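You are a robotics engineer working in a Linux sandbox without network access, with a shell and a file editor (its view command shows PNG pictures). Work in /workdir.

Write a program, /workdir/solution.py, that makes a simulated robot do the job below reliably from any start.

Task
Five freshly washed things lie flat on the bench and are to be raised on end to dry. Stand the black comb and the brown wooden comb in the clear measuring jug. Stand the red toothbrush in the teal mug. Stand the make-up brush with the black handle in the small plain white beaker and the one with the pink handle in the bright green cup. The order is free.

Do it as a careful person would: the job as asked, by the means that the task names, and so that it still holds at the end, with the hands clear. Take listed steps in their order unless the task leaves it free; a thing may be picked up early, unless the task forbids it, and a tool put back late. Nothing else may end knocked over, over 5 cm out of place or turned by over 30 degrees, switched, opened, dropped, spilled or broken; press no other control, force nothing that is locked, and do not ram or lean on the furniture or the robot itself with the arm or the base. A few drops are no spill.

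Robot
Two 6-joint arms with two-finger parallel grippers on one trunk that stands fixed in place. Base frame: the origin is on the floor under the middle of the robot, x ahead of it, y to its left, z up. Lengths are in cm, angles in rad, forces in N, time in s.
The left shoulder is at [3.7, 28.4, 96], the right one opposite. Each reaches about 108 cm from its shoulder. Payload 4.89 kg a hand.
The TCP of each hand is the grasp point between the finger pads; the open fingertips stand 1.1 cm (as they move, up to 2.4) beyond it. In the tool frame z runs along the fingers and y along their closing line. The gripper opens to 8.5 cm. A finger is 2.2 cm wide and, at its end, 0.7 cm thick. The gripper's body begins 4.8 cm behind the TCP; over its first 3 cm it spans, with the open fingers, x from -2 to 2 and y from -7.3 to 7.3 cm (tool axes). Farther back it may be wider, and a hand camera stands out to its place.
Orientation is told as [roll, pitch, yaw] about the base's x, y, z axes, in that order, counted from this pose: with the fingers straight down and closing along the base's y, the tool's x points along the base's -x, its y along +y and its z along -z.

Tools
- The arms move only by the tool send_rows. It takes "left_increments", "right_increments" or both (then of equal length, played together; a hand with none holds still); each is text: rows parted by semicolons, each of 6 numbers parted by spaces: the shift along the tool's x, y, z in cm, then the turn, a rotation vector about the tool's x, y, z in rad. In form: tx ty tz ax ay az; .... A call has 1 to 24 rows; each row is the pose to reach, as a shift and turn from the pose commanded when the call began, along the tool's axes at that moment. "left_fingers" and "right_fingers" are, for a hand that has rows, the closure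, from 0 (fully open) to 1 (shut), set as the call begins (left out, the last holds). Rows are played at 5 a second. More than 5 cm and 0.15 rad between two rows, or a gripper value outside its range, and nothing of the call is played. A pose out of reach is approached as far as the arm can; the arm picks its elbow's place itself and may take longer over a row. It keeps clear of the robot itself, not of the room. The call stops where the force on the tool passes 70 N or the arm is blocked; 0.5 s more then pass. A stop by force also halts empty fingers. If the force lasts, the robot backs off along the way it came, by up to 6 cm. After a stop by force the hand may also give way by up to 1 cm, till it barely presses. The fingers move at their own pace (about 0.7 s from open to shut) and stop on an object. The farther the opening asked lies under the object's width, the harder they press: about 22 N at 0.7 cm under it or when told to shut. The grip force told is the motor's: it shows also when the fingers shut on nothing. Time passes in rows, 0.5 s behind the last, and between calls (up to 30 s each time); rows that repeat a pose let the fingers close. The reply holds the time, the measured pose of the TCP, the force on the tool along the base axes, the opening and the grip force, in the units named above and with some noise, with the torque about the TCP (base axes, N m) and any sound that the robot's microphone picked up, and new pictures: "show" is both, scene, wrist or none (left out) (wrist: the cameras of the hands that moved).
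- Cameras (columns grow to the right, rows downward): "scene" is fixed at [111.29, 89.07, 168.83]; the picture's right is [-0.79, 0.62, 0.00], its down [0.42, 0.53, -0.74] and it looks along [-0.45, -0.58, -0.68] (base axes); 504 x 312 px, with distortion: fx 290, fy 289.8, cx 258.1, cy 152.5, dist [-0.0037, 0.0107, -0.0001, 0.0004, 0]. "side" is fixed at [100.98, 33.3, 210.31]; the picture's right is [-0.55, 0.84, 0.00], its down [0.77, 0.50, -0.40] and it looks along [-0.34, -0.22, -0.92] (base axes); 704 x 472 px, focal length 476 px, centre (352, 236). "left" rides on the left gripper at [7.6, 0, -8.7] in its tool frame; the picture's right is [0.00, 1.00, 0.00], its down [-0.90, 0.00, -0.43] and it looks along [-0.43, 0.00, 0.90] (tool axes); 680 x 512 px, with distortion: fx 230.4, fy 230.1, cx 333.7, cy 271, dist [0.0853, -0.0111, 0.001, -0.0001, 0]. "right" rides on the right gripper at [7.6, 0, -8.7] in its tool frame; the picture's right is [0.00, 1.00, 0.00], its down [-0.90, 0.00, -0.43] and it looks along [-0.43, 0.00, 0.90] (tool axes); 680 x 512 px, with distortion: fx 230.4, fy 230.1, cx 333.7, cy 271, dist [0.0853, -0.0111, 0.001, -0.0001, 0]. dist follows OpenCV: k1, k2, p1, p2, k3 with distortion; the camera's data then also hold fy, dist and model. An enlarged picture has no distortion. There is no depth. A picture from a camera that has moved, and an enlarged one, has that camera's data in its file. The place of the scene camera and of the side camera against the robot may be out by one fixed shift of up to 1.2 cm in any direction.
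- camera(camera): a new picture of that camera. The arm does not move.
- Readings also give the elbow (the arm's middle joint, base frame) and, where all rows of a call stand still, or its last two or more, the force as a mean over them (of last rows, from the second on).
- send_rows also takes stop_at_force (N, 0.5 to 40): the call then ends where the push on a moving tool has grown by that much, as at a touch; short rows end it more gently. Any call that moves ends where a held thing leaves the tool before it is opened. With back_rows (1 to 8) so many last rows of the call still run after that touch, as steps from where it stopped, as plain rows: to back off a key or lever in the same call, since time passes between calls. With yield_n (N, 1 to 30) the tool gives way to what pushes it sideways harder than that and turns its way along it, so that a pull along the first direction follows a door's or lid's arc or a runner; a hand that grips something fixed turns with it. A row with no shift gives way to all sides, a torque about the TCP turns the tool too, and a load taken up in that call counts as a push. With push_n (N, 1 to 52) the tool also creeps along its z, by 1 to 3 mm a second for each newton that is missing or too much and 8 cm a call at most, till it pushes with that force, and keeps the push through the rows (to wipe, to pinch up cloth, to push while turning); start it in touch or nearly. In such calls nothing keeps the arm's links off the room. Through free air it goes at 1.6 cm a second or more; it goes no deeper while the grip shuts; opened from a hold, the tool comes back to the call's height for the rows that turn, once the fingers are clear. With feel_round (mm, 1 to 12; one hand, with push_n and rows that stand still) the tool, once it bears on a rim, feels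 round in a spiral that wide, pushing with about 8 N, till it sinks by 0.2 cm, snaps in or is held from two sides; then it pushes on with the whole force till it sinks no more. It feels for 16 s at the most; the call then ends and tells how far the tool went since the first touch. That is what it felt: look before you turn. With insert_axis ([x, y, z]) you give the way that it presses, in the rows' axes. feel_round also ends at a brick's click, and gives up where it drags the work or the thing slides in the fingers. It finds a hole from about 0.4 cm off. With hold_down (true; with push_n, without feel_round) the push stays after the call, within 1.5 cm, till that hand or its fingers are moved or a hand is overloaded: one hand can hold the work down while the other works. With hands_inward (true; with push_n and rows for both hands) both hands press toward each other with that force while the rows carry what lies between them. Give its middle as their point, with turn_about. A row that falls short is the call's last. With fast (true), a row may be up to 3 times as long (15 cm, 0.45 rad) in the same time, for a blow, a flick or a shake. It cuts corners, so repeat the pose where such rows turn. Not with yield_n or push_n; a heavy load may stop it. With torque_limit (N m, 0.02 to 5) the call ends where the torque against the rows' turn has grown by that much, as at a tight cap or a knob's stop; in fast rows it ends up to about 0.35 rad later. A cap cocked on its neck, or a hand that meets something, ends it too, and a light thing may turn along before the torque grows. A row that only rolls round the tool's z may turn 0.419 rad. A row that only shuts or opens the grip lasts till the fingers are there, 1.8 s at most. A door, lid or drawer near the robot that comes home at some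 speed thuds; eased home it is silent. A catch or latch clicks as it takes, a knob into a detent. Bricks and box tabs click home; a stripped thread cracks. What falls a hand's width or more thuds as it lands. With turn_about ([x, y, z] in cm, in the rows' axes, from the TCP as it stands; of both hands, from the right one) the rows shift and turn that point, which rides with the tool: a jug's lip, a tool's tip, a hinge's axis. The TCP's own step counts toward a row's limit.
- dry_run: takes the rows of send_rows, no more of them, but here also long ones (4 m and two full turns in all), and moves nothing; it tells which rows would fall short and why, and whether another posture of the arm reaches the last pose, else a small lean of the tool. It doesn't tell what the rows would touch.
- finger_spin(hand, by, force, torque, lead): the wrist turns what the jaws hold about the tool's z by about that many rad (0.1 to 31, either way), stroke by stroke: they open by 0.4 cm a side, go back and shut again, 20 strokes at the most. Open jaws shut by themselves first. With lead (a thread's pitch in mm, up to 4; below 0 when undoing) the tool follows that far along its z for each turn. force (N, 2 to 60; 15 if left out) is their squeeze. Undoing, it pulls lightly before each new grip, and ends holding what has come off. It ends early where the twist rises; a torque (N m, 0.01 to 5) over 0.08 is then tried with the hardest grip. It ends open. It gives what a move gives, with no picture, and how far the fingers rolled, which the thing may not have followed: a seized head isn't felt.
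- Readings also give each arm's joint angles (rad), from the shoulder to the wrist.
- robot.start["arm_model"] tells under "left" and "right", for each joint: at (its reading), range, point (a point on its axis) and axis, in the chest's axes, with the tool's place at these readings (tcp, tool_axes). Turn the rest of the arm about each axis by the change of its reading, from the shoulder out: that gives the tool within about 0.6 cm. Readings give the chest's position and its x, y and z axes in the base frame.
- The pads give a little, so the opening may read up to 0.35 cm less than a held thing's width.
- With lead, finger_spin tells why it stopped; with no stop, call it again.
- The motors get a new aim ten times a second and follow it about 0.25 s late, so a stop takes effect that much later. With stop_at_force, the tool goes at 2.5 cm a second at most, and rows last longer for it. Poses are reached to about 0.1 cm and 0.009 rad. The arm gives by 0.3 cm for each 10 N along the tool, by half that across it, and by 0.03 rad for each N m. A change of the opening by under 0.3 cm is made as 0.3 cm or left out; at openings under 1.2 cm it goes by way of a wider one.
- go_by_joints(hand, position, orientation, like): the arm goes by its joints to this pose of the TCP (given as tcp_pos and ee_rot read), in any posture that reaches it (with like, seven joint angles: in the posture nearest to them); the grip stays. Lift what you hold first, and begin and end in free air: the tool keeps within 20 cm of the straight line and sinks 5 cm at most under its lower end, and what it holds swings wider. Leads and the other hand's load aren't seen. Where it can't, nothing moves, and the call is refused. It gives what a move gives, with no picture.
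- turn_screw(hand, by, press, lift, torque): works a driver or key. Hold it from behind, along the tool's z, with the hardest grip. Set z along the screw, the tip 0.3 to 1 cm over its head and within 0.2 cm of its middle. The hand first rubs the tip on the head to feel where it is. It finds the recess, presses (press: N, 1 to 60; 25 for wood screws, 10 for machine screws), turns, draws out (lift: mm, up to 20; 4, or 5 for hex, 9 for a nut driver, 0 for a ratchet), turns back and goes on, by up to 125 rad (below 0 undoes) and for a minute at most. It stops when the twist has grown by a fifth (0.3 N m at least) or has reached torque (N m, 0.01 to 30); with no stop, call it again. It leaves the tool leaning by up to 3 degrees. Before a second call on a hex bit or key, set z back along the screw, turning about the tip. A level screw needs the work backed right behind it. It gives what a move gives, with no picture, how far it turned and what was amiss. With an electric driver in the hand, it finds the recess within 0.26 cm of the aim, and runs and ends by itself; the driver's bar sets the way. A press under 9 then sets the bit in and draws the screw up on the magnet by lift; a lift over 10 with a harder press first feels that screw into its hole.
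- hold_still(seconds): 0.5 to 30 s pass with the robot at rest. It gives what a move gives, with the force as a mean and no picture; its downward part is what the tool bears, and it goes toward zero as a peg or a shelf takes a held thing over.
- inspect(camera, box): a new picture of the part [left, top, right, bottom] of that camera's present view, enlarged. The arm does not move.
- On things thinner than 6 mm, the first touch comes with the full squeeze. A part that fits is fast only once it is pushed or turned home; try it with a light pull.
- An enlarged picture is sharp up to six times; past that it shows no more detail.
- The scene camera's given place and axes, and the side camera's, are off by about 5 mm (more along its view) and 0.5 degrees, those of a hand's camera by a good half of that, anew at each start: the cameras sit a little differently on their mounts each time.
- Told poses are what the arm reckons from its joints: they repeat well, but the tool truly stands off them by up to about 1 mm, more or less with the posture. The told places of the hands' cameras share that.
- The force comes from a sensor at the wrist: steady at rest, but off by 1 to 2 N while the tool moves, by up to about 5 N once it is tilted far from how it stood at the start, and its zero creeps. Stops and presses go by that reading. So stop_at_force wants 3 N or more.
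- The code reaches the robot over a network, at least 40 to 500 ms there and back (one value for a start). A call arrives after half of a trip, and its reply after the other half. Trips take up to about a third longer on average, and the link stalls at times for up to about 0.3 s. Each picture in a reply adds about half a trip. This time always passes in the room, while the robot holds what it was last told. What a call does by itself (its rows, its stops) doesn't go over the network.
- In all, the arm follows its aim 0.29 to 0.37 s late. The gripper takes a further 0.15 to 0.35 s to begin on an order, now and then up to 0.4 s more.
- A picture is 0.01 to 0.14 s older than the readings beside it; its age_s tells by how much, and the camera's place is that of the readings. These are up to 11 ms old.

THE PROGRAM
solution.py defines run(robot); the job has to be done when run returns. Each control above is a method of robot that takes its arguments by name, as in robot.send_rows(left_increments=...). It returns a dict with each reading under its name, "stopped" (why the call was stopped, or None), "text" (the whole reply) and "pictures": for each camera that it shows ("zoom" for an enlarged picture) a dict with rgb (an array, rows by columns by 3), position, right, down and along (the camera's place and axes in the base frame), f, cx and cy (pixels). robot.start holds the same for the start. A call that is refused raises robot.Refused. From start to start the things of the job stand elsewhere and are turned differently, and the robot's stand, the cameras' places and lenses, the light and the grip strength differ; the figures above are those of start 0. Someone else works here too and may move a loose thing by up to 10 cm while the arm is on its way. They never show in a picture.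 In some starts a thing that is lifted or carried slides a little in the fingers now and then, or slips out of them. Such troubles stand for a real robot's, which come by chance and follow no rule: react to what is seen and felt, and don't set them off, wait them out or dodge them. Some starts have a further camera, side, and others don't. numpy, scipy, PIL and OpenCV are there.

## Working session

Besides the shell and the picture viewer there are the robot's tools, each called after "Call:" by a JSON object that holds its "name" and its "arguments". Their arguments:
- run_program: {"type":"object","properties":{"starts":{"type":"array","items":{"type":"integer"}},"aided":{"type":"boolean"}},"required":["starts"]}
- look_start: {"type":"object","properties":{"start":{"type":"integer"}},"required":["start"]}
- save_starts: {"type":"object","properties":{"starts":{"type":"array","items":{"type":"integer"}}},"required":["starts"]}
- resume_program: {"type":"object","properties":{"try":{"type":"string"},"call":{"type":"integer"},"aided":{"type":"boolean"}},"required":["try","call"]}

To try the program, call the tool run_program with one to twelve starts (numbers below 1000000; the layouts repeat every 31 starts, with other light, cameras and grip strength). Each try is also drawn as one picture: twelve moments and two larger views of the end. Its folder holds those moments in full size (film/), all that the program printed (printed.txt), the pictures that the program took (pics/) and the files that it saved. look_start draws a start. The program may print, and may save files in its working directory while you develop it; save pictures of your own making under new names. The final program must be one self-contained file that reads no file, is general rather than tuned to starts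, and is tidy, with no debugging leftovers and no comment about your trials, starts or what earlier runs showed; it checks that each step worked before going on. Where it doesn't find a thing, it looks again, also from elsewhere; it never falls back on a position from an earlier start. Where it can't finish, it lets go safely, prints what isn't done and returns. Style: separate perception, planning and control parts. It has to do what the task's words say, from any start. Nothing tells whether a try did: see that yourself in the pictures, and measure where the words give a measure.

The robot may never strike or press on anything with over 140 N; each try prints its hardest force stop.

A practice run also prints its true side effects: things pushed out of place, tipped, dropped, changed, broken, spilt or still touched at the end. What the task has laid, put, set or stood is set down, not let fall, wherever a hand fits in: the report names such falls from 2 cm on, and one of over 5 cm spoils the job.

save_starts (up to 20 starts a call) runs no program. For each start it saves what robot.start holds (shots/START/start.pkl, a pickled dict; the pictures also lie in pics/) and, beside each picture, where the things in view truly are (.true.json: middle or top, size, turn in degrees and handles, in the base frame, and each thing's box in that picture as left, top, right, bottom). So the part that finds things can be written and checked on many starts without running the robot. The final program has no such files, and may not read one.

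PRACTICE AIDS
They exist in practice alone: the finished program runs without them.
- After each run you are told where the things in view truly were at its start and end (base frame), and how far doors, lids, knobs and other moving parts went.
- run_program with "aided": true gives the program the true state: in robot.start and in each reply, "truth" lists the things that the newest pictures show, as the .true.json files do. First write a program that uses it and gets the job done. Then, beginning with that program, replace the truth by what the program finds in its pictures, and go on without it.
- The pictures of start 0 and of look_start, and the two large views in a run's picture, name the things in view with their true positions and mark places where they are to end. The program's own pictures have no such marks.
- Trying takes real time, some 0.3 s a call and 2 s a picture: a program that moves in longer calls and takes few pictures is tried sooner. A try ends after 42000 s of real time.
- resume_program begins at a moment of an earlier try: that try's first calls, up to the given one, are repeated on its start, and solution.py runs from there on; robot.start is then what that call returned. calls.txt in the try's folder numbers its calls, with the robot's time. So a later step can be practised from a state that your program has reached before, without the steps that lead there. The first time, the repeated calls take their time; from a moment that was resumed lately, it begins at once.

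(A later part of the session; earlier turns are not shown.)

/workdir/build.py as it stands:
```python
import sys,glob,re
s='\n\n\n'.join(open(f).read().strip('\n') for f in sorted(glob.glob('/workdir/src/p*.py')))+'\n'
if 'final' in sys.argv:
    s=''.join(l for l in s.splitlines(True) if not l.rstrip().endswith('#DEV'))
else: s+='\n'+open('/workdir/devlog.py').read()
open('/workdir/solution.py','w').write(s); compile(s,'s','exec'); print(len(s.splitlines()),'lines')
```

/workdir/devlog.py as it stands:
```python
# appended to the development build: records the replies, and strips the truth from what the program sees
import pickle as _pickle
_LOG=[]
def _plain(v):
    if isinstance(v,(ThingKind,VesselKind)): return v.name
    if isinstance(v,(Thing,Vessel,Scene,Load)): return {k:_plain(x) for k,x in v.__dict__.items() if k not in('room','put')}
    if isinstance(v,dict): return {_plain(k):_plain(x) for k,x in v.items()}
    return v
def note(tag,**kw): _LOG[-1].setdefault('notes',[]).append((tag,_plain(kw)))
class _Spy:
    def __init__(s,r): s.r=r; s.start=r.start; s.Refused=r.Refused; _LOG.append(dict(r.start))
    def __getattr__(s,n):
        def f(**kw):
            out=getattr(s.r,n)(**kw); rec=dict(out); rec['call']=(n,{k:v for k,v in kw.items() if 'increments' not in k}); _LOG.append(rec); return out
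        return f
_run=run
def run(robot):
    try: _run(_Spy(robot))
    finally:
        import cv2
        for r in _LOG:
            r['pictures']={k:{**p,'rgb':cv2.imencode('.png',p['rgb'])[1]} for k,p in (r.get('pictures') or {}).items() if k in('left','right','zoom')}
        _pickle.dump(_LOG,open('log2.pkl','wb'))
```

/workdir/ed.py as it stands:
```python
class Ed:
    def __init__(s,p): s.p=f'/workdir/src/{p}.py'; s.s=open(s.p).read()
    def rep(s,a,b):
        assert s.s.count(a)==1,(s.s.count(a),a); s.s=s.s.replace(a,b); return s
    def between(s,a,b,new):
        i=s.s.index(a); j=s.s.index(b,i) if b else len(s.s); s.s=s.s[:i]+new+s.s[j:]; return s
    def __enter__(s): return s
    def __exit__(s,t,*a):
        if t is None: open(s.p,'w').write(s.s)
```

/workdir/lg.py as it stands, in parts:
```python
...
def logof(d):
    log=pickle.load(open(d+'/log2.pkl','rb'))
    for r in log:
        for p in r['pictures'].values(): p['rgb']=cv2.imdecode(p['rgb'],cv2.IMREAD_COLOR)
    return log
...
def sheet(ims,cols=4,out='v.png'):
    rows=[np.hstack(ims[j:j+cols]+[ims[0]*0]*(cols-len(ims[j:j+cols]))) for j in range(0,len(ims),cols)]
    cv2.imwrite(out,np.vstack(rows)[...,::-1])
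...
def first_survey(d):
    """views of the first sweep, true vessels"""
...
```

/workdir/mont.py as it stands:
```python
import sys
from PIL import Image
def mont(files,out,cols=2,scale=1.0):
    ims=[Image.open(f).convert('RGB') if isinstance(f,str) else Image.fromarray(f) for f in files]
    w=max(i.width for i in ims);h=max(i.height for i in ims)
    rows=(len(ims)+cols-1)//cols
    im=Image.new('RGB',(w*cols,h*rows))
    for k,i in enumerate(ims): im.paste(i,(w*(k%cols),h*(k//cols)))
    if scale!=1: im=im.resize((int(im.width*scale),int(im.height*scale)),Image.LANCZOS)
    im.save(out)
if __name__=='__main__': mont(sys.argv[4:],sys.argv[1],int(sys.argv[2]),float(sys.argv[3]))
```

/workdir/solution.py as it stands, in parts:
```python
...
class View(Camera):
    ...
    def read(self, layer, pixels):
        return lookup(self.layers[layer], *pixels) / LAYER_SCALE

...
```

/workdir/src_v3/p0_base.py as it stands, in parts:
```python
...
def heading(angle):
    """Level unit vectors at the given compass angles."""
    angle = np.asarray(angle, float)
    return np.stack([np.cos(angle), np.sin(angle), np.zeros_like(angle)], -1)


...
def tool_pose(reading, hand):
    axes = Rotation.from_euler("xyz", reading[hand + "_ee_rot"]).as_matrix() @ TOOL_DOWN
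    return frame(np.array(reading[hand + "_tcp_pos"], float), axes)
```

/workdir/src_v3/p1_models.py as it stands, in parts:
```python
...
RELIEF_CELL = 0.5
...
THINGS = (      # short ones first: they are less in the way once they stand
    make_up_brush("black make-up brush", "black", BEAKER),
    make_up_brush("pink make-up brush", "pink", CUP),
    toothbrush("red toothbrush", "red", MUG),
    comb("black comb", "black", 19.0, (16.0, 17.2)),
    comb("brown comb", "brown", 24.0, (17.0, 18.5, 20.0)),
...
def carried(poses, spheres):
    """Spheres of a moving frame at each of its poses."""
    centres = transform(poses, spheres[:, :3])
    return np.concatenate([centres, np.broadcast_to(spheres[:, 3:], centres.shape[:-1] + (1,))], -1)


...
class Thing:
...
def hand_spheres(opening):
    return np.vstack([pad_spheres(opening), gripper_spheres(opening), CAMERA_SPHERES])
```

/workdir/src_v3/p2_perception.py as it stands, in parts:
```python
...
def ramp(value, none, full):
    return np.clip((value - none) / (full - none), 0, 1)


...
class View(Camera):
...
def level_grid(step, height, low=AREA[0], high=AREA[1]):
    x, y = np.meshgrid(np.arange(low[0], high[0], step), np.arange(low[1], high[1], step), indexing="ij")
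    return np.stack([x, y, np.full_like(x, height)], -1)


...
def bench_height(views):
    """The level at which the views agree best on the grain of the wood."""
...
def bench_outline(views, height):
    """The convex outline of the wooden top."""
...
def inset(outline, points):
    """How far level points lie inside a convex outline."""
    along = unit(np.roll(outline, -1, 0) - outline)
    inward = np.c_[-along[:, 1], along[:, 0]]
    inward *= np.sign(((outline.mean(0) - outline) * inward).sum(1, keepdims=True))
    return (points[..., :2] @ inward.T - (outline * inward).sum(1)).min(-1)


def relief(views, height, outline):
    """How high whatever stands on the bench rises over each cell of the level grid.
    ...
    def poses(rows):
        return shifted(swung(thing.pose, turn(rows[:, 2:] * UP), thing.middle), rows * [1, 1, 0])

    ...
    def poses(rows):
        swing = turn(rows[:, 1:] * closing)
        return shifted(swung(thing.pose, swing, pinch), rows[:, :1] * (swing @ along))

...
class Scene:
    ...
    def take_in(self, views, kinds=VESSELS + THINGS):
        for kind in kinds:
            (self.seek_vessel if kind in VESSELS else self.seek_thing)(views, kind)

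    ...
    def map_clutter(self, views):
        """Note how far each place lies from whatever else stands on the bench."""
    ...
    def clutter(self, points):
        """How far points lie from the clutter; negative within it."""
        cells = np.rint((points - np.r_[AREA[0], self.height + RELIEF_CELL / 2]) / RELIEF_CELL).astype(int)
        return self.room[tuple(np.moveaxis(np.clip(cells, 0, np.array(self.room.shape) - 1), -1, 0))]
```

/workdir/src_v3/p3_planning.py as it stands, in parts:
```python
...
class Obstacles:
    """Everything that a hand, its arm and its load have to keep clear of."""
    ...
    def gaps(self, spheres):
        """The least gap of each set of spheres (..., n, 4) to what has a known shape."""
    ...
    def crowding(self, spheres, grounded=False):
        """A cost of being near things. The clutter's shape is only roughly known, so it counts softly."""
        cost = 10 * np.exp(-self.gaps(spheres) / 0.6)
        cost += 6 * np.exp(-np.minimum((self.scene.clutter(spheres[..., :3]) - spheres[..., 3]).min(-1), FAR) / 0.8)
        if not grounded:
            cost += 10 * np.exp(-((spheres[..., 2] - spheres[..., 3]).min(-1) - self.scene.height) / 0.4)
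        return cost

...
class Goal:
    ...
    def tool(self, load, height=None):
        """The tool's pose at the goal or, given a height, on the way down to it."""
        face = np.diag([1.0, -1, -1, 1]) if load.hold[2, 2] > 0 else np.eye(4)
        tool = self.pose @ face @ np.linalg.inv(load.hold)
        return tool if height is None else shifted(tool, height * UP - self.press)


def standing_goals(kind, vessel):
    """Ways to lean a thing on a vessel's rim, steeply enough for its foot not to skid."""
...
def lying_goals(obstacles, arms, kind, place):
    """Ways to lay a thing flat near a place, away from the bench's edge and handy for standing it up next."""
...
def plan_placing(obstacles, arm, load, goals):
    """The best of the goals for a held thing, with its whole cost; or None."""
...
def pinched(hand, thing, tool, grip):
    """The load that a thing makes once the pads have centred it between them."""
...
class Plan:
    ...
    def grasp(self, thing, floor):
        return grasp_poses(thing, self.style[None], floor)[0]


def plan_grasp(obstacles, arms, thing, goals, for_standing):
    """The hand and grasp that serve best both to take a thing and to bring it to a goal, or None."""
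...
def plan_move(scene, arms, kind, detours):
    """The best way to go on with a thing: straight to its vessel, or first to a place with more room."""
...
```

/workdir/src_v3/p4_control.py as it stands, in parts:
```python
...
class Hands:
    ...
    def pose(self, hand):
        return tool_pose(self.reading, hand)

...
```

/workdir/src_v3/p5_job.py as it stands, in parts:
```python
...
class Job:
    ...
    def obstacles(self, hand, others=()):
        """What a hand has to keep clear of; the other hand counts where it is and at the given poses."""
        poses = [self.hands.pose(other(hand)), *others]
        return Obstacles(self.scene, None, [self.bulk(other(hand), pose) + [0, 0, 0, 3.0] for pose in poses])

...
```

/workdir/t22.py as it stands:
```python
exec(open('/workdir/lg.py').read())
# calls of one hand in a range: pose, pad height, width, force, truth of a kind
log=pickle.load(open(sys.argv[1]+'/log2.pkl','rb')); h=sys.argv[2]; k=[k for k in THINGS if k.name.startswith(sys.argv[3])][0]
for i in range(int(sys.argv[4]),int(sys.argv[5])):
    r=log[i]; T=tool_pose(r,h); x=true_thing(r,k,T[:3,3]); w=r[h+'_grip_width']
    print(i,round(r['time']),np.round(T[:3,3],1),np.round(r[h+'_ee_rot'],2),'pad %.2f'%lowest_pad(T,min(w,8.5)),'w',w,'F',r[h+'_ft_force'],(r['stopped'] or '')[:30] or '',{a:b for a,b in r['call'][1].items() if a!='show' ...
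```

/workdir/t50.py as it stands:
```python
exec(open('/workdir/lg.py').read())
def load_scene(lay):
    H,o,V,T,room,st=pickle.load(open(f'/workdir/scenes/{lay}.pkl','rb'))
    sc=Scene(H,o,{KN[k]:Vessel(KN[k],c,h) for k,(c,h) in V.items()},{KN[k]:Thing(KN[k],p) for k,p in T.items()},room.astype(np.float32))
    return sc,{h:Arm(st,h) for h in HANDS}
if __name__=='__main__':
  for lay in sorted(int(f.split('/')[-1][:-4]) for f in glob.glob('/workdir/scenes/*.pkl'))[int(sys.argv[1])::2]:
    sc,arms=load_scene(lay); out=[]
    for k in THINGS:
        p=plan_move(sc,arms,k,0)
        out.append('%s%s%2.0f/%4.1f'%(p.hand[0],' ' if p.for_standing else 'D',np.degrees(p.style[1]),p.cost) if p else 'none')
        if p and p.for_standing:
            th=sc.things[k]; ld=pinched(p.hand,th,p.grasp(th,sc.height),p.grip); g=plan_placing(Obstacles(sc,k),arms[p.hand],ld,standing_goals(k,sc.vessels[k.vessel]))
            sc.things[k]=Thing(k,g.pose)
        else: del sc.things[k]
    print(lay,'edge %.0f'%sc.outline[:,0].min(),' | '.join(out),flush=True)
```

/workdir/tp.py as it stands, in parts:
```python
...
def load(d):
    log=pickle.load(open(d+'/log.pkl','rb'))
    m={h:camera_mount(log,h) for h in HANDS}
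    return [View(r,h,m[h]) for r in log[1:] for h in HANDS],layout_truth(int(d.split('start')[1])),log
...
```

```bash
cd /workdir && cp final_v3.py solution.py && cat > t58.py <<'EOF'
exec(open('/workdir/lg.py').read())
log=pickle.load(open(sys.argv[1]+'/log2.pkl','rb')); last={}
for i,r in enumerate(log):
    for x in r.get('truth',[]):
        if 'washer' in x['name']:
            s=str({k:v for k,v in x.items() if k!='box'})
            if last.get(x['name'])!=s: print(i,round(r['time']),s[:330])
            last[x['name']]=s
EOF
python3 t58.py runs/026_start1012 | head -20; python3 t22.py runs/026_start1012 right 'black m' 17 42 | cut -c1-200;  python3 t22.py runs/026_start1012 left 'black m' 36 62 | cut -c1-200
```

```text
1 4 {'name': 'brush washer pad', 'centre': [87.0, 8.0, 89.3], 'moves': 'turns', 'axis': [0.0, 0.0, 1.0], 'pivot': [87.0, 8.0, 89.3], 'now': 0.0, 'shut_open': [0.0, 360.0]}
1 4 {'name': 'brush washer switch', 'centre': [85.8, 1.1, 89.3], 'handles': [[85.8, 1.1, 89.5]], 'moves': 'slides', 'axis': [1.0, 0.0, 0.0], 'now': 0.0, 'shut_open': [0.0, 1.8]}
1 4 {'name': 'brush washer', 'centre': [87.0, 6.4, 89.8], 'size': [13.7, 10.3, 7.5], 'yaw': -90.0, 'tilt': 0, 'foot_top_z': [86.0, 93.5]}
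48 148 {'name': 'brush washer switch', 'centre': [86.0, 1.1, 89.3], 'handles': [[86.0, 1.1, 89.5]], 'moves': 'slides', 'axis': [1.0, -0.01, 0.0], 'now': 0.0, 'shut_open': [0.0, 1.8]}
48 148 {'name': 'brush washer', 'centre': [87.3, 6.4, 89.8], 'size': [13.7, 10.3, 7.5], 'yaw': -91.0, 'tilt': 0, 'foot_top_z': [86.0, 93.5]}
48 148 {'name': 'brush washer pad', 'centre': [87.3, 8.0, 89.3], 'moves': 'turns', 'axis': [0.0, 0.0, 1.0], 'pivot': [87.3, 8.0, 89.3], 'now': 0.7, 'shut_open': [0.0, 360.0]}
17 57 [ 75.  -40.9  90.8] [ 0.  0. -0.] pad 88.45 w 2.99 F [0.0, 0.0, -0.5]    
18 59 [ 75.  -41.   97.5] [ 0.  0. -0.] pad 95.13 w 2.99 F [-0.3, 0.4, -0.9]    
19 64 [ 78.2 -22.4 105.4] [-0.1   0.11  0.87] pad 102.73 w 2.99 F [-0.1, -0.4, 0.1]    
20 67 [81.2 -5.3 97.5] [-0.    0.28  1.63] pad 94.90 w 2.99 F [-0.2, 0.0, 0.2]    
21 68 [81.2 -5.3 97.5] [-0.    0.28  1.63] pad 94.90 w 2.99 F [0.0, 0.4, 0.4]   ([81.3, -11.0, 87.0], -86.0, 9) ['look']
22 71 [81.3 -6.4 92.6] [0.   0.28 1.65] pad 89.96 w 2.99 F [-0.2, 0.5, 0.9]    
23 74 [81.2 -7.5 89.8] [0.   0.28 1.65] pad 87.16 w 2.99 F [-0.2, 0.2, 0.4]  {'stop_at_force': 7.0}  
24 75 [81.2 -7.5 89.8] [0.   0.28 1.65] pad 87.16 w 2.99 F [0.0, 0.2, 0.4]   ([81.3, -11.0, 87.0], -86.0, 9) ['look']
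25 77 [81.2 -7.6 89.2] [-0.    0.28  1.66] pad 86.65 w 2.99 F [-0.4, -0.2, 1.0]    
26 81 [81.1 -7.6 88.6] [-0.    0.28  1.66] pad 86.04 w 2.99 F [0.0, 0.2, 1.5] stopped in row 14 (right hand) {'stop_at_force': 4.0}  
27 82 [81.1 -7.6 88.7] [-0.    0.28  1.66] pad 86.15 w 2.99 F [0.1, 0.3, 0.6]    
28 85 [81.1 -7.6 88.7] [-0.    0.28  1.66] pad 86.08 w 1.25 F [0.2, 0.4, 0.7]  {'right_fingers': 1.0}  
29 87 [81.1 -7.6 90.3] [-0.    0.28  1.66] pad 87.60 w 1.25 F [-0.4, -0.5, 0.0]  {'stop_at_force': 7.0}  
30 89 [81.1 -7.6 93.3] [-0.    0.28  1.66] pad 90.61 w 1.25 F [0.1, 0.4, -0.3]    
31 94 [ 80.   -6.1 106.2] [-0.07  0.11  0.86] pad 103.61 w 1.25 F [0.1, 0.5, -0.5]    
32 99 [ 79.6  -3.4 106.3] [ 0.07  0.14 -0.35] pad 103.62 w 1.25 F [0.4, -0.4, -0.5]    
33 104 [79.2 -1.9 91.8] [ 0.01  0.28 -1.04] pad 89.17 w 1.25 F [0.4, 0.6, -0.3]    
34 107 [79.  -1.9 89.6] [-0.    0.28 -1.05] pad 86.99 w 1.25 F [-0.1, 0.1, -0.2]  {'stop_at_force': 7.0}  
35 111 [79.1 -1.9 88.7] [-0.    0.29 -1.05] pad 86.05 w 1.25 F [1.5, 0.7, 2.0]  {'stop_at_force': 4.0}  
36 113 [79.1 -1.9 88.6] [-0.    0.29 -1.05] pad 86.02 w 2.87 F [0.1, -0.4, 0.5]  {'right_fingers': 0.6617647058823529}  
37 116 [79.4 -2.5 91. ] [-0.    0.29 -1.05] pad 88.40 w 2.87 F [0.4, 0.2, -0.3]    
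38 118 [80.4 -4.1 97.2] [-0.    0.29 -1.05] pad 94.62 w 2.87 F [0.0, 0.4, 0.1]    
39 124 [ 54.9 -57.9 122.1] [-0.  0.  0.] pad 119.74 w 2.87 F [-0.1, 0.4, 0.3]    
40 126 [ 54.9 -57.9 122.1] [-0.  0.  0.] pad 119.73 w 2.87 F [0.1, 0.2, 0.7]  {'left_fingers': np.float64(0.6164705882352941)}  
41 130 [ 54.9 -57.9 122.1] [-0.  0.  0.] pad 119.73 w 2.87 F [0.0, 0.4, -0.3]    
36 113 [ 55.2  58.1 122. ] [ 0.  0. -0.] pad 120.89 w 8.53 F [-0.5, -1.1, 0.6]  {'right_fingers': 0.6617647058823529}  
37 116 [ 55.2  58.1 122. ] [ 0.  0. -0.] pad 120.89 w 8.53 F [-0.2, -1.0, 0.5]    
38 118 [ 55.2  58.1 122. ] [ 0.  0. -0.] pad 120.89 w 8.53 F [-0.4, -1.0, 0.6]    
39 124 [ 55.2  58.1 122. ] [ 0.  0. -0.] pad 120.89 w 8.53 F [0.0, -0.6, 0.2]    
40 126 [ 55.2  58.1 122. ] [ 0.  0. -0.] pad 119.64 w 3.31 F [0.0, -0.6, 0.2]  {'left_fingers': np.float64(0.6164705882352941)}  
41 130 [ 69.7  23.2 122. ] [-0.03  0.27  1.42] pad 119.37 w 3.31 F [-0.1, 0.0, 0.2]    
42 134 [76.3  7.4 97.5] [0.22 0.32 2.17] pad 94.49 w 3.31 F [0.4, -0.1, 1.5]    
43 136 [76.3  7.4 97.5] [0.22 0.32 2.17] pad 94.50 w 3.31 F [0.6, 0.0, 1.6]   ([77.4, 1.2, 87.0], 120.0, 9) ['look']
44 138 [76.4  5.5 92.9] [0.22 0.32 2.17] pad 89.87 w 3.31 F [-0.1, 1.1, 0.7]    
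45 141 [76.4  4.  90.1] [0.22 0.32 2.18] pad 87.12 w 3.31 F [-0.3, 0.6, 1.0]  {'stop_at_force': 7.0}  
46 142 [76.3  4.  90.1] [0.22 0.32 2.18] pad 87.12 w 3.31 F [-0.1, 0.5, 1.0]   ([77.4, 1.2, 87.0], 120.0, 9) ['look']
47 144 [76.2  4.2 89.7] [0.23 0.32 2.18] pad 86.70 w 3.31 F [-0.1, 0.5, 1.7]    
48 148 [76.3  4.2 88.9] [0.22 0.32 2.18] pad 85.89 w 3.31 F [-0.1, 0.0, 2.2] stopped in row 15 (left hand): {'stop_at_force': 4.0}  
49 150 [76.3  4.2 89. ] [0.22 0.32 2.18] pad 86.01 w 3.31 F [0.2, 0.7, 1.2]    
50 152 [76.3  4.2 89. ] [0.22 0.32 2.18] pad 86.10 w 1.57 F [-0.3, 0.5, 1.1]  {'left_fingers': 1.0}  
51 155 [76.3  4.2 90.6] [0.22 0.32 2.18] pad 87.62 w 1.57 F [-0.3, 0.0, 1.3]  {'stop_at_force': 7.0}  
52 158 [76.3  4.2 93.6] [0.22 0.32 2.18] pad 90.62 w 1.57 F [0.1, -0.9, 0.5]    
53 160 [76.3  4.2 93.6] [0.22 0.32 2.18] pad 90.62 w 1.57 F [0.0, -1.0, 0.7]  {'right_fingers': 0.0}  
54 164 [76.3  4.2 93.6] [0.22 0.32 2.18] pad 90.62 w 1.57 F [0.1, -0.8, 0.5]    
55 170 [ 73.6   2.  111.5] [-0.21  0.43  1.49] pad 108.58 w 1.57 F [0.5, 0.4, 0.2]    
56 174 [ 68.9  -1.8 111.5] [-0.72 -0.28  0.54] pad 108.46 w 1.57 F [0.7, 0.5, 0.0]    
57 180 [ 64.4  -5.7 107.5] [ 0.   -1.06 -0.52] pad 105.35 w 1.57 F [-0.3, 0.1, 0.4]    
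58 181 [ 64.4  -5.7 107.5] [ 0.   -1.06 -0.52] pad 105.36 w 1.57 F [-0.2, -0.1, 0.4]   ([65.7, -6.4, 104.0], -32.0, 80) ['look']
59 185 [ 64.4  -5.7 103. ] [ 0.   -1.06 -0.52] pad 100.85 w 1.57 F [0.0, -0.7, 0.7]  {'stop_at_force': 7.0}  
60 186 [ 64.4  -5.7 103. ] [ 0.   -1.06 -0.52] pad 100.85 w 1.57 F [-0.3, -0.6, 0.8]   ([65.7, -6.4, 99.5], -32.0, 80) ['look']
61 190 [64.4 -5.6 98.2] [ 0.   -1.06 -0.52] pad 96.08 w 1.57 F [-0.7, -0.5, 0.8]  {'stop_at_force': 7.0}  
```

```bash
cd /workdir && cat t49.py; cat > t59.py <<'EOF'
exec(open('/workdir/lg.py').read())
d='runs/026_start1012'; log=logof(d)
views,ves,_=first_survey(d)
H=bench_height(views); sc=Scene(H,bench_outline(views,H)); sc.take_in(views); sc.map_clutter(views)
raw=relief(views,H,sc.outline); G=level_grid(RELIEF_CELL,H)
top=(sc.room<0).sum(-1)*RELIEF_CELL
r=log[48]; T=tool_pose(r,'left'); S=carried(T,hand_spheres(r['left_grip_width']))
rad=np.hypot(S[:,0]-87,S[:,1]-8)-5.15; up=S[:,2]-93.5
true=np.hypot(rad.clip(0),up.clip(0))-S[:,3]; i=np.argmin(true)
print('true gap',true[i].round(2),S[i].round(1),hand_spheres(3.3)[i].round(1),'map gap there',(sc.clutter(S[:,:3])-S[:,3])[i],'least',(sc.clutter(S[:,:3])-S[:,3]).min())
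ix=np.flatnonzero((G[:,0,0]>=79)&(G[:,0,0]<=94))[::2]; iy=np.flatnonzero((G[0,:,1]>=-2)&(G[0,:,1]<=15))[::2]
np.set_printoptions(linewidth=200)
print('y',G[0,iy,1].astype(int))
for a in ix: print(int(G[a,0,0]),raw[a,iy].round().astype(int),top[a,iy].round().astype(int))
ims=[]
for j,h in ((43,'left'),(46,'left'),(4,'left'),(8,'right')):
    ims.append(log[j]['pictures'][h]['rgb'])
sheet(ims,2)
EOF
python3 t59.py
```

```text
exec(open('/workdir/lg.py').read())
# plans for all things after the first survey, one start per layout
seen={}
for d in sorted(glob.glob('runs/01[2-8]_start*'),reverse=True):
    lay=int(d.split('start')[1])%31
    if lay not in seen and glob.glob(d+'/log2.pkl'): seen[lay]=d
part=int(sys.argv[1])
for lay,d in sorted(seen.items())[part::2]:
    log=logof(d); m=mounts(log); sw=[i for i,r in enumerate(log) if len(r['pictures'])==2 and i][:5]
    views=[View(log[j],h,m[h]) for j in sw for h in HANDS]; arms={h:Arm(log[0],h) for h in HANDS}
    H=bench_height(views); sc=Scene(H,bench_outline(views,H)); sc.take_in(views); sc.map_clutter(views); sc.raise_by(86.03-H)
    pickle.dump((sc.height,sc.outline,{k.name:(v.centre,v.handles) for k,v in sc.vessels.items()},{k.name:t.pose for k,t in sc.things.items()},sc.room.astype(np.float16),{k:log[0][k] for k in('arm_model','chest position')}),open(f'/workdir/scenes/{lay}.pkl','wb'))
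    print(lay,d,len(sc.missing()),flush=True); del log,views
true gap -0.13 [81.2  9.  93.7  0.8] [ 0.5 -5.5 -6.2  0.8] map gap there 3.480127239227295 least 2.790054941177368
y [-2 -1  0  1  2  3  4  5  6  7  8  9 10 11 12 13 14 15]
79 [0 0 0 0 0 0 0 0 0 0 0 0 0 0 0 0 0 0] [0 0 0 0 0 0 0 0 0 0 0 0 0 0 0 0 0 0]
80 [0 0 0 0 0 0 0 0 0 0 0 0 0 0 0 0 0 0] [0 0 0 0 0 0 0 0 0 0 0 0 0 0 0 0 0 0]
81 [0 0 0 0 0 0 0 0 0 0 0 0 0 0 0 0 0 0] [0 0 0 0 0 0 0 0 0 0 0 0 0 0 0 0 0 0]
82 [0 0 0 0 0 0 0 0 0 0 0 0 0 0 0 0 0 0] [0 0 0 0 0 0 0 0 0 0 0 0 0 0 0 0 0 0]
83 [0 0 0 0 0 0 0 0 0 2 1 1 0 0 0 0 0 0] [0 0 0 0 0 0 0 0 0 1 1 1 0 0 0 0 0 0]
84 [0 0 0 0 0 0 0 4 4 5 2 1 2 1 0 0 0 0] [0 0 0 0 0 0 0 5 5 5 2 2 2 1 0 0 0 0]
85 [0 0 0 0 0 5 6 4 5 6 6 5 4 2 2 0 0 0] [0 0 0 0 0 6 6 6 6 6 6 6 4 2 2 0 0 0]
86 [0 0 0 0 4 6 5 5 5 6 5 5 4 4 3 6 0 0] [0 0 0 0 4 6 6 6 6 6 6 6 5 5 5 5 0 0]
87 [ 0  0  0  0  4  6  5 10  5  5  5  4  4  4  3  6  0  0] [0 0 0 0 5 6 6 6 6 6 6 5 5 5 5 6 0 0]
88 [ 0  0  1  0  0  6  8 10  5  5  4  4  4  4  6  6  0  0] [0 0 0 0 1 6 6 6 6 6 5 5 5 5 6 6 0 0]
89 [0 0 0 0 0 1 7 9 4 4 4 4 4 4 6 5 0 0] [0 0 0 0 0 5 6 6 6 6 5 5 5 5 6 6 0 0]
90 [0 0 0 0 0 4 6 7 8 4 4 3 6 6 6 4 0 0] [0 0 0 0 0 4 6 6 6 6 5 5 6 6 6 5 0 0]
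91 [0 0 0 0 0 2 4 6 7 8 7 7 6 6 4 4 0 0] [0 0 0 0 0 2 5 6 6 6 6 6 6 6 5 5 0 0]
92 [0 0 0 0 0 0 2 4 5 5 5 5 6 6 2 1 0 0] [0 0 0 0 0 0 2 4 6 6 6 6 6 6 2 1 0 0]
93 [0 0 0 0 0 0 0 0 2 2 3 5 5 4 2 0 0 0] [0 0 0 0 0 0 0 0 2 2 3 6 6 5 2 0 0 0]
94 [0 0 0 0 0 0 0 0 0 1 2 1 2 1 0 0 0 0] [0 0 0 0 0 0 0 0 0 1 2 2 2 1 0 0 0 0]
```

View /workdir/v.png

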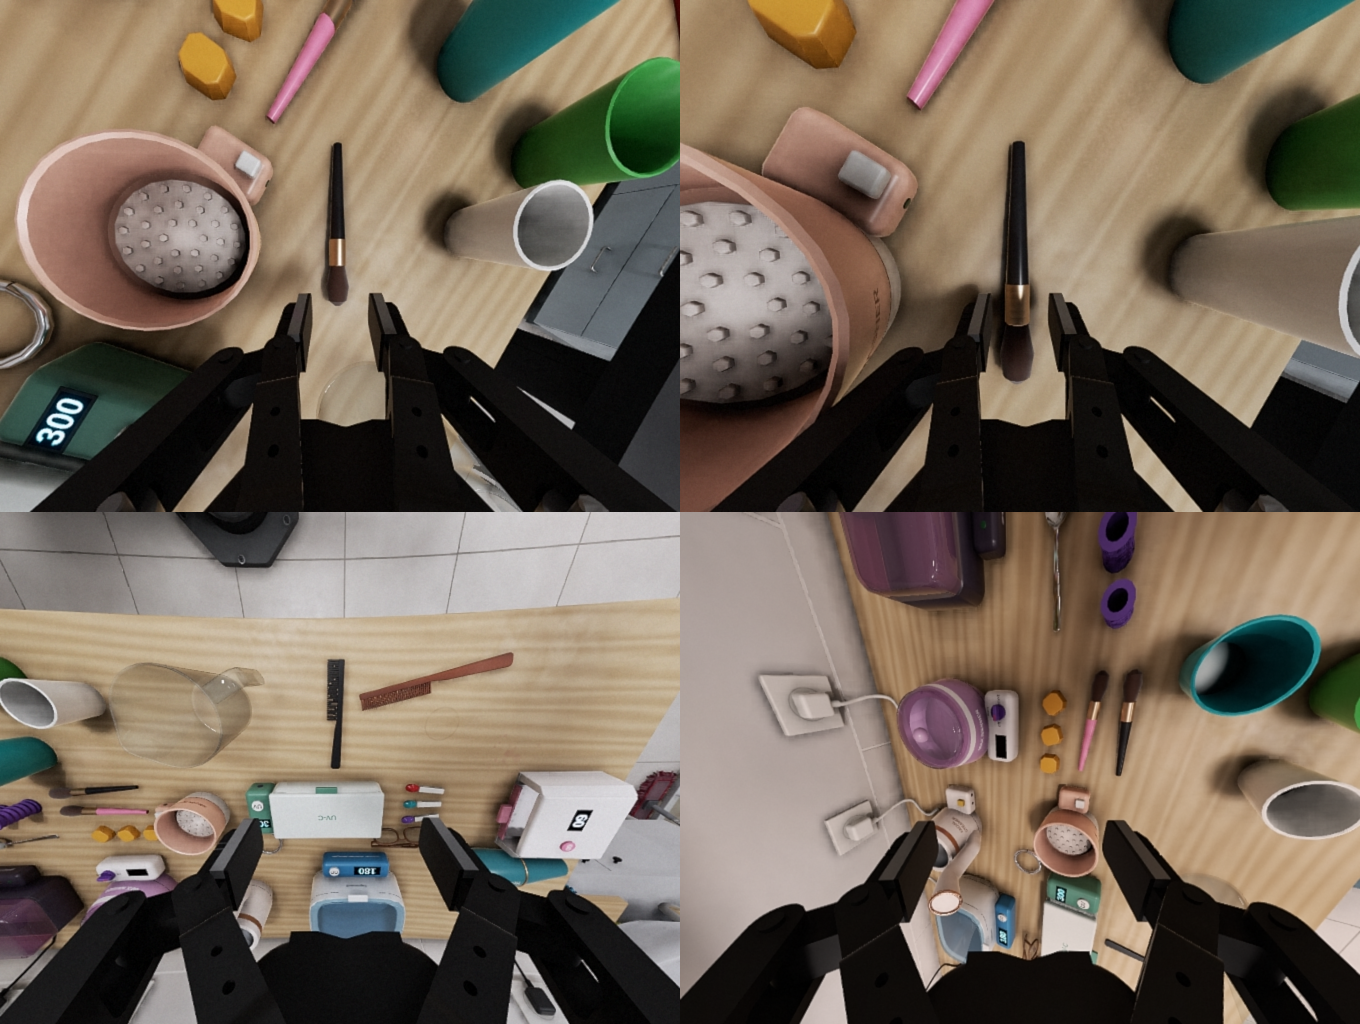

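```bash
cd /workdir && cat > t60.py <<'EOF'
import sys; sys.argv=['x']
from t50 import *
lays=sorted(int(f.split('/')[-1][:-4]) for f in glob.glob('/workdir/scenes/*.pkl'))
errs=[];rows=[]
for lay in lays:
    sc,arms=load_scene(lay); k=THINGS[0]; c=sc.things[k].middle+[5.7,19,0]; c[2]=93.5
    errs.append(sc.clutter(c+5.15*heading(np.radians(np.arange(90,271,15)))).max())
    for i,k in enumerate(THINGS):
        sc,arms=load_scene(lay)
        for q in THINGS[:i]:
            g=standing_goals(q,sc.vessels[q.vessel]); j=np.argmin(g.cost+3*np.linalg.norm(g.pose[:,:2,0]-[.2,-.05],axis=1)); sc.things[q]=Thing(q,g.pose[j])
        th=sc.things[k]; ob=Obstacles(sc,k)
        p=plan_grasp(ob,arms,th,lying_goals(ob,arms,k,th.middle),False)
        if not p: print(lay,k.name,'none'); continue
        ld=pinched(p.hand,th,p.grasp(th,sc.height),p.grip); g=plan_placing(ob,arms[p.hand],ld,lying_goals(ob,arms,k,th.middle)); n=sc.things[k]=Thing(k,g.tool(ld)@ld.hold)
        q=plan_move(sc,arms,k,1); S=np.vstack([carried(T,hand_spheres(3.3)) for T in (g.tool(ld),q.grasp(n,sc.height))])
        w=(np.hypot((np.hypot(*(S[:,:2]-c[:2]).T)-5.15).clip(0),(S[:,2]-93.5).clip(0))-S[:,3]).min()
        rows.append((i,(sc.clutter(S[:,:3])-S[:,3]).min(),w,Obstacles(sc,k).gaps(S),inset(sc.outline,n.ends).min(),np.linalg.norm(n.middle-th.middle),p.cost,q.cost,q.for_standing))
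print('washer rim outside the map by',np.sort(errs).round(1))
R=np.array(rows,float); np.set_printoptions(suppress=True,linewidth=160)
for name,j in zip('map-gap washer-gap known-gap edge shift cost next standing'.split(),range(1,9)): print(name.ljust(11),np.percentile(R[:,j],[0,3,10,25,50,75,100]).round(1))
EOF
python3 t60.py
```

```text
washer rim outside the map by [2.7 3.1 3.2 3.2 3.2 3.2 3.2 3.2 3.2 3.2 3.2 3.2 3.3 3.3 3.4 3.4 3.4 3.4
 3.4 3.4 3.5 3.5 3.5 3.5 3.5 3.6 3.8]
map-gap     [ 2.1  2.5  3.   4.1  5.   6.3 12.1]
washer-gap  [-0.3  3.8  6.7 14.2 28.1 37.5 64.9]
known-gap   [0.9 1.9 2.5 3.6 5.  5.  5. ]
edge        [12.  13.2 14.5 16.2 18.  21.5 29.1]
shift       [ 0.1  0.1  0.1  4.   8.  12.  33. ]
cost        [1.8 1.9 2.  2.2 2.6 3.6 7.5]
next        [2.3 2.3 2.4 2.7 3.1 4.9 9.7]
standing    [1. 1. 1. 1. 1. 1. 1.]
```

```bash
cd /workdir && cat > e15.py <<'EOF'
from ed import Ed
with Ed('p3_planning') as e:
    e.rep('''    cost = obstacles.crowding(carried(poses[good], room), grounded=True)
''','''    around = carried(poses[good], room)
    cost = obstacles.crowding(around, grounded=True)
    cost += 5 * ramp((scene.clutter(around[..., :3]) - around[..., 3]).min(-1), UNMAPPED + 1, 0)
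''')
    e.rep('''HOVER = 9.0  ''','''UNMAPPED = 3.5              # by so much a thin or wood-coloured rim may stand out of the clutter's map
HOVER = 9.0  ''')
    e.rep('''"""Ways to lay a thing flat near a place, away from the bench's edge and handy for standing it up next."""''',
          '''"""Ways to lay a thing flat near a place: in the open, off the bench's edge, handy for standing it up next."""''')
EOF
python3 e15.py && (python3 t60.py > a.txt 2>&1 & python3 t55.py 0 300 > b.txt 2>&1; wait; cat a.txt b.txt); (python3 t50.py 0 > a.txt 2>&1 & python3 t50.py 1 > b.txt 2>&1; wait; sort -n a.txt b.txt | grep -E "D|/1[0-9]\.")
```

```text
washer rim outside the map by [2.7 3.1 3.2 3.2 3.2 3.2 3.2 3.2 3.2 3.2 3.2 3.2 3.3 3.3 3.4 3.4 3.4 3.4
 3.4 3.4 3.5 3.5 3.5 3.5 3.5 3.6 3.8]
map-gap     [ 2.4  3.5  4.   4.8  5.9  6.9 12.1]
washer-gap  [ 2.6  4.3 10.4 22.  29.7 39.1 64.9]
known-gap   [0.9 1.7 2.3 3.5 5.  5.  5. ]
edge        [11.2 12.3 13.5 15.3 17.3 20.4 25.2]
shift       [ 0.1  0.1  0.1  4.   8.9 15.7 34.2]
cost        [1.8 1.9 2.1 2.3 2.7 3.9 9.1]
next        [2.3 2.3 2.5 2.7 3.1 4.4 9.6]
standing    [1. 1. 1. 1. 1. 1. 1.]
12 black ma thing [6.7 0.5] at [ 88. -16.] rD29 ! (29) r7
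10 black ma thing [ 6.8 -3.4] at [88. -9.] r37
1 black ma thing [6.8 0.8] at [ 98. -10.] rD37 ! (8) r6
cases 762 detours 71
0 edge 58 r 36/ 9.3 | r 28/ 5.0 | r 36/ 3.1 | l 36/ 2.6 | l 20/11.2
3 edge 53 r 28/11.5 | r 36/ 4.8 | r 36/ 3.1 | l 36/ 3.4 | l 36/ 2.3
4 edge 58 r 28/11.4 | r 28/ 5.1 | r 36/ 3.1 | l 36/ 2.6 | l 36/ 2.3
9 edge 63 rD15/ 5.2 | r 28/ 9.2 | r 36/ 3.1 | l 36/ 2.9 | l 36/ 2.9
13 edge 63 r 36/13.1 | r 28/ 4.8 | r 36/ 3.1 | l 36/ 2.6 | l 28/ 4.4
14 edge 63 rD15/ 9.1 | r 28/ 5.8 | r 20/ 5.1 | l 36/ 2.6 | l 28/ 2.5
17 edge 58 r 28/10.1 | r 28/ 4.6 | r 36/ 3.1 | l 20/ 6.4 | l 36/ 3.8
18 edge 54 r 36/ 8.7 | r 36/ 4.3 | r 20/ 6.4 | lD 0/ 3.2 | l 28/ 2.3
24 edge 63 r 36/ 8.6 | r 28/ 5.0 | r 28/ 3.6 | lD 0/ 2.4 | l 28/ 2.3
26 edge 63 rD 0/ 6.4 | r 36/ 6.3 | r 36/ 5.6 | l 36/ 2.7 | l 28/ 3.2
27 edge 58 r 36/ 8.8 | r 28/ 4.6 | r 36/ 3.1 | lD-15/ 2.6 | l 28/ 2.3
29 edge 54 r 36/ 8.6 | r 28/ 5.0 | r 28/ 4.7 | l 20/10.3 | l 20/ 7.4
```

```bash
cd /workdir && cat > t61.py <<'EOF'
import pickle,glob,sys,numpy as np
JOB=('comb','toothbrush','make-up brush')
for d in sorted(sum((glob.glob(p) for p in sys.argv[1:]),[])):
    log=pickle.load(open(d+'/log2.pkl','rb')); known={}; out=[]
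    for i,r in enumerate(log):
        now={}
        for x in r.get('truth',[]):
            if 'centre' in x and 'size' in x and x['name'] not in JOB: now.setdefault(x['name'],[]).append(x)
        for n,xs in now.items():
            L=known.setdefault(n,[])
            for x in xs:
                p=np.array(x['centre']); ds=[np.linalg.norm(p-q[0]) for q in L]
                if not L or min(ds)>1.8 and i<12: L.append([p,i]); continue
                j=int(np.argmin(ds))
                if ds[j]>0.25: out.append('%s %.1f @%d-%d'%(n,ds[j],L[j][1],i))
                L[j]=[p,i]
    print(d[5:],out[:8])
EOF
python3 t61.py 'runs/021_*' 'runs/024_*' 'runs/026_*'; python3 build.py
```

```text
021_start109 ['wax block 5.0 @20-20', 'wax block 5.0 @20-21', 'wax block 5.0 @21-21', 'wax block 5.0 @21-22', 'wax block 5.0 @22-22', 'wax block 5.0 @22-22', 'wax block 10.0 @22-23', 'wax block 5.0 @23-23']
021_start113 ['wax block 5.0 @8-20', 'wax block 10.0 @20-21', 'wax block 5.0 @21-21', 'wax block 5.0 @21-21', 'wax block 10.0 @21-22', 'wax block 5.0 @22-22', 'wax block 5.0 @22-22', 'wax block 10.0 @22-23']
021_start114 ['wax block 5.0 @22-22', 'wax block 5.0 @22-23', 'wax block 5.0 @23-23', 'wax block 5.0 @23-24', 'wax block 5.0 @24-24', 'wax block 5.0 @24-25', 'wax block 5.0 @25-25', 'wax block 5.0 @25-26']
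021_start115 ['heated roller 5.3 @13-13', 'heated roller 5.3 @13-14', 'heated roller 5.3 @14-14', 'heated roller 5.3 @14-15', 'heated roller 5.3 @15-15', 'heated roller 5.3 @15-16', 'heated roller 5.3 @16-16', 'heated roller 5.3 @16-17']
021_start119 ['wax block 5.0 @19-19', 'wax block 10.0 @19-19', 'wax block 5.0 @19-20', 'wax block 5.0 @20-20', 'wax block 10.0 @20-20', 'wax block 5.0 @20-21', 'wax block 5.0 @21-21', 'wax block 10.0 @21-21']
021_start133 ['heated roller 5.3 @13-13', 'heated roller 5.3 @13-14', 'heated roller 5.3 @14-14', 'heated roller 5.3 @14-15', 'heated roller 5.3 @15-15', 'heated roller 5.3 @15-16', 'heated roller 5.3 @16-16', 'heated roller 5.3 @16-17']
021_start137 ['wax block 5.0 @20-20', 'wax block 5.0 @20-20', 'wax block 10.0 @20-21', 'wax block 5.0 @21-21', 'wax block 5.0 @21-21', 'wax block 5.0 @21-22', 'wax block 5.0 @22-22', 'wax block 10.0 @22-22']
021_start138 ['wax block 5.0 @20-20', 'wax block 10.0 @20-20', 'wax block 5.0 @20-21', 'wax block 5.0 @21-21', 'wax block 10.0 @21-21', 'wax block 5.0 @21-22', 'wax block 5.0 @22-22', 'wax block 10.0 @22-22']
021_start97 ['wax block 5.0 @21-21', 'wax block 5.0 @21-22', 'wax block 5.0 @22-22', 'wax block 5.0 @22-23', 'wax block 5.0 @23-23', 'wax block 5.0 @23-23', 'wax block 10.0 @23-24', 'wax block 5.0 @24-24']
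024_start1006 ['heated roller 5.3 @13-13', 'heated roller 5.3 @13-14', 'heated roller 5.3 @14-14', 'heated roller 5.3 @14-15', 'heated roller 5.3 @15-15', 'heated roller 5.3 @15-16', 'heated roller 5.3 @16-16', 'heated roller 5.3 @16-17']
024_start164 ['wax block 5.0 @20-20', 'wax block 10.0 @20-20', 'wax block 5.0 @20-21', 'wax block 5.0 @21-21', 'wax block 10.0 @21-21', 'wax block 5.0 @21-22', 'wax block 5.0 @22-22', 'wax block 10.0 @22-22']
024_start168 ['wax block 5.0 @21-21', 'wax block 5.0 @21-21', 'wax block 10.0 @21-22', 'wax block 5.0 @22-22', 'wax block 5.0 @22-22', 'wax block 5.0 @22-23', 'wax block 5.0 @23-23', 'wax block 10.0 @23-23']
024_start173 ['wax block 5.0 @22-22', 'wax block 5.0 @22-23', 'wax block 5.0 @23-23', 'wax block 5.0 @23-24', 'wax block 5.0 @24-24', 'wax block 5.0 @24-25', 'wax block 5.0 @25-25', 'wax block 5.0 @25-26']
024_start179 ['heated roller 5.3 @13-13', 'heated roller 5.3 @13-14', 'heated roller 5.3 @14-14', 'heated roller 5.3 @14-15', 'heated roller 5.3 @15-15', 'heated roller 5.3 @15-16', 'heated roller 5.3 @16-16', 'heated roller 5.3 @16-17']
024_start181 ['heated roller 5.3 @13-13', 'heated roller 5.3 @13-14', 'heated roller 5.3 @14-14', 'heated roller 5.3 @14-15', 'heated roller 5.3 @15-15', 'heated roller 5.3 @15-16', 'heated roller 5.3 @16-16', 'heated roller 5.3 @16-17']
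024_start182 ['wax block 5.0 @21-21', 'wax block 5.0 @21-22', 'wax block 5.0 @22-22', 'wax block 5.0 @22-23', 'wax block 5.0 @23-23', 'wax block 5.0 @23-23', 'wax block 10.0 @23-24', 'wax block 5.0 @24-24']
026_start1012 ['wax block 5.0 @8-19', 'wax block 10.0 @19-20', 'wax block 5.0 @20-20', 'wax block 5.0 @20-20', 'wax block 10.0 @20-21', 'wax block 5.0 @21-21', 'wax block 5.0 @21-21', 'wax block 10.0 @21-22']
2021 lines
```

```bash
cd /workdir && sed -i 's/if not L or min(ds)>1.8 and i<12:/if not L or (min(ds)>1.8 and (len(xs)>1 or len(L)>1 or n in ("wax block","heated roller"))):/' t61.py && python3 t61.py 'runs/021_*' 'runs/024_*' 'runs/026_*' | cut -c1-260
```

```text
021_start109 []
021_start113 ['brush washer 0.3 @48-49']
021_start114 []
021_start115 []
021_start119 []
021_start133 []
021_start137 []
021_start138 []
021_start97 []
024_start1006 []
024_start164 ['weighing cup 0.3 @83-84']
024_start168 []
024_start173 []
024_start179 []
024_start181 []
024_start182 []
026_start1012 ['brush washer 0.3 @47-48']
```

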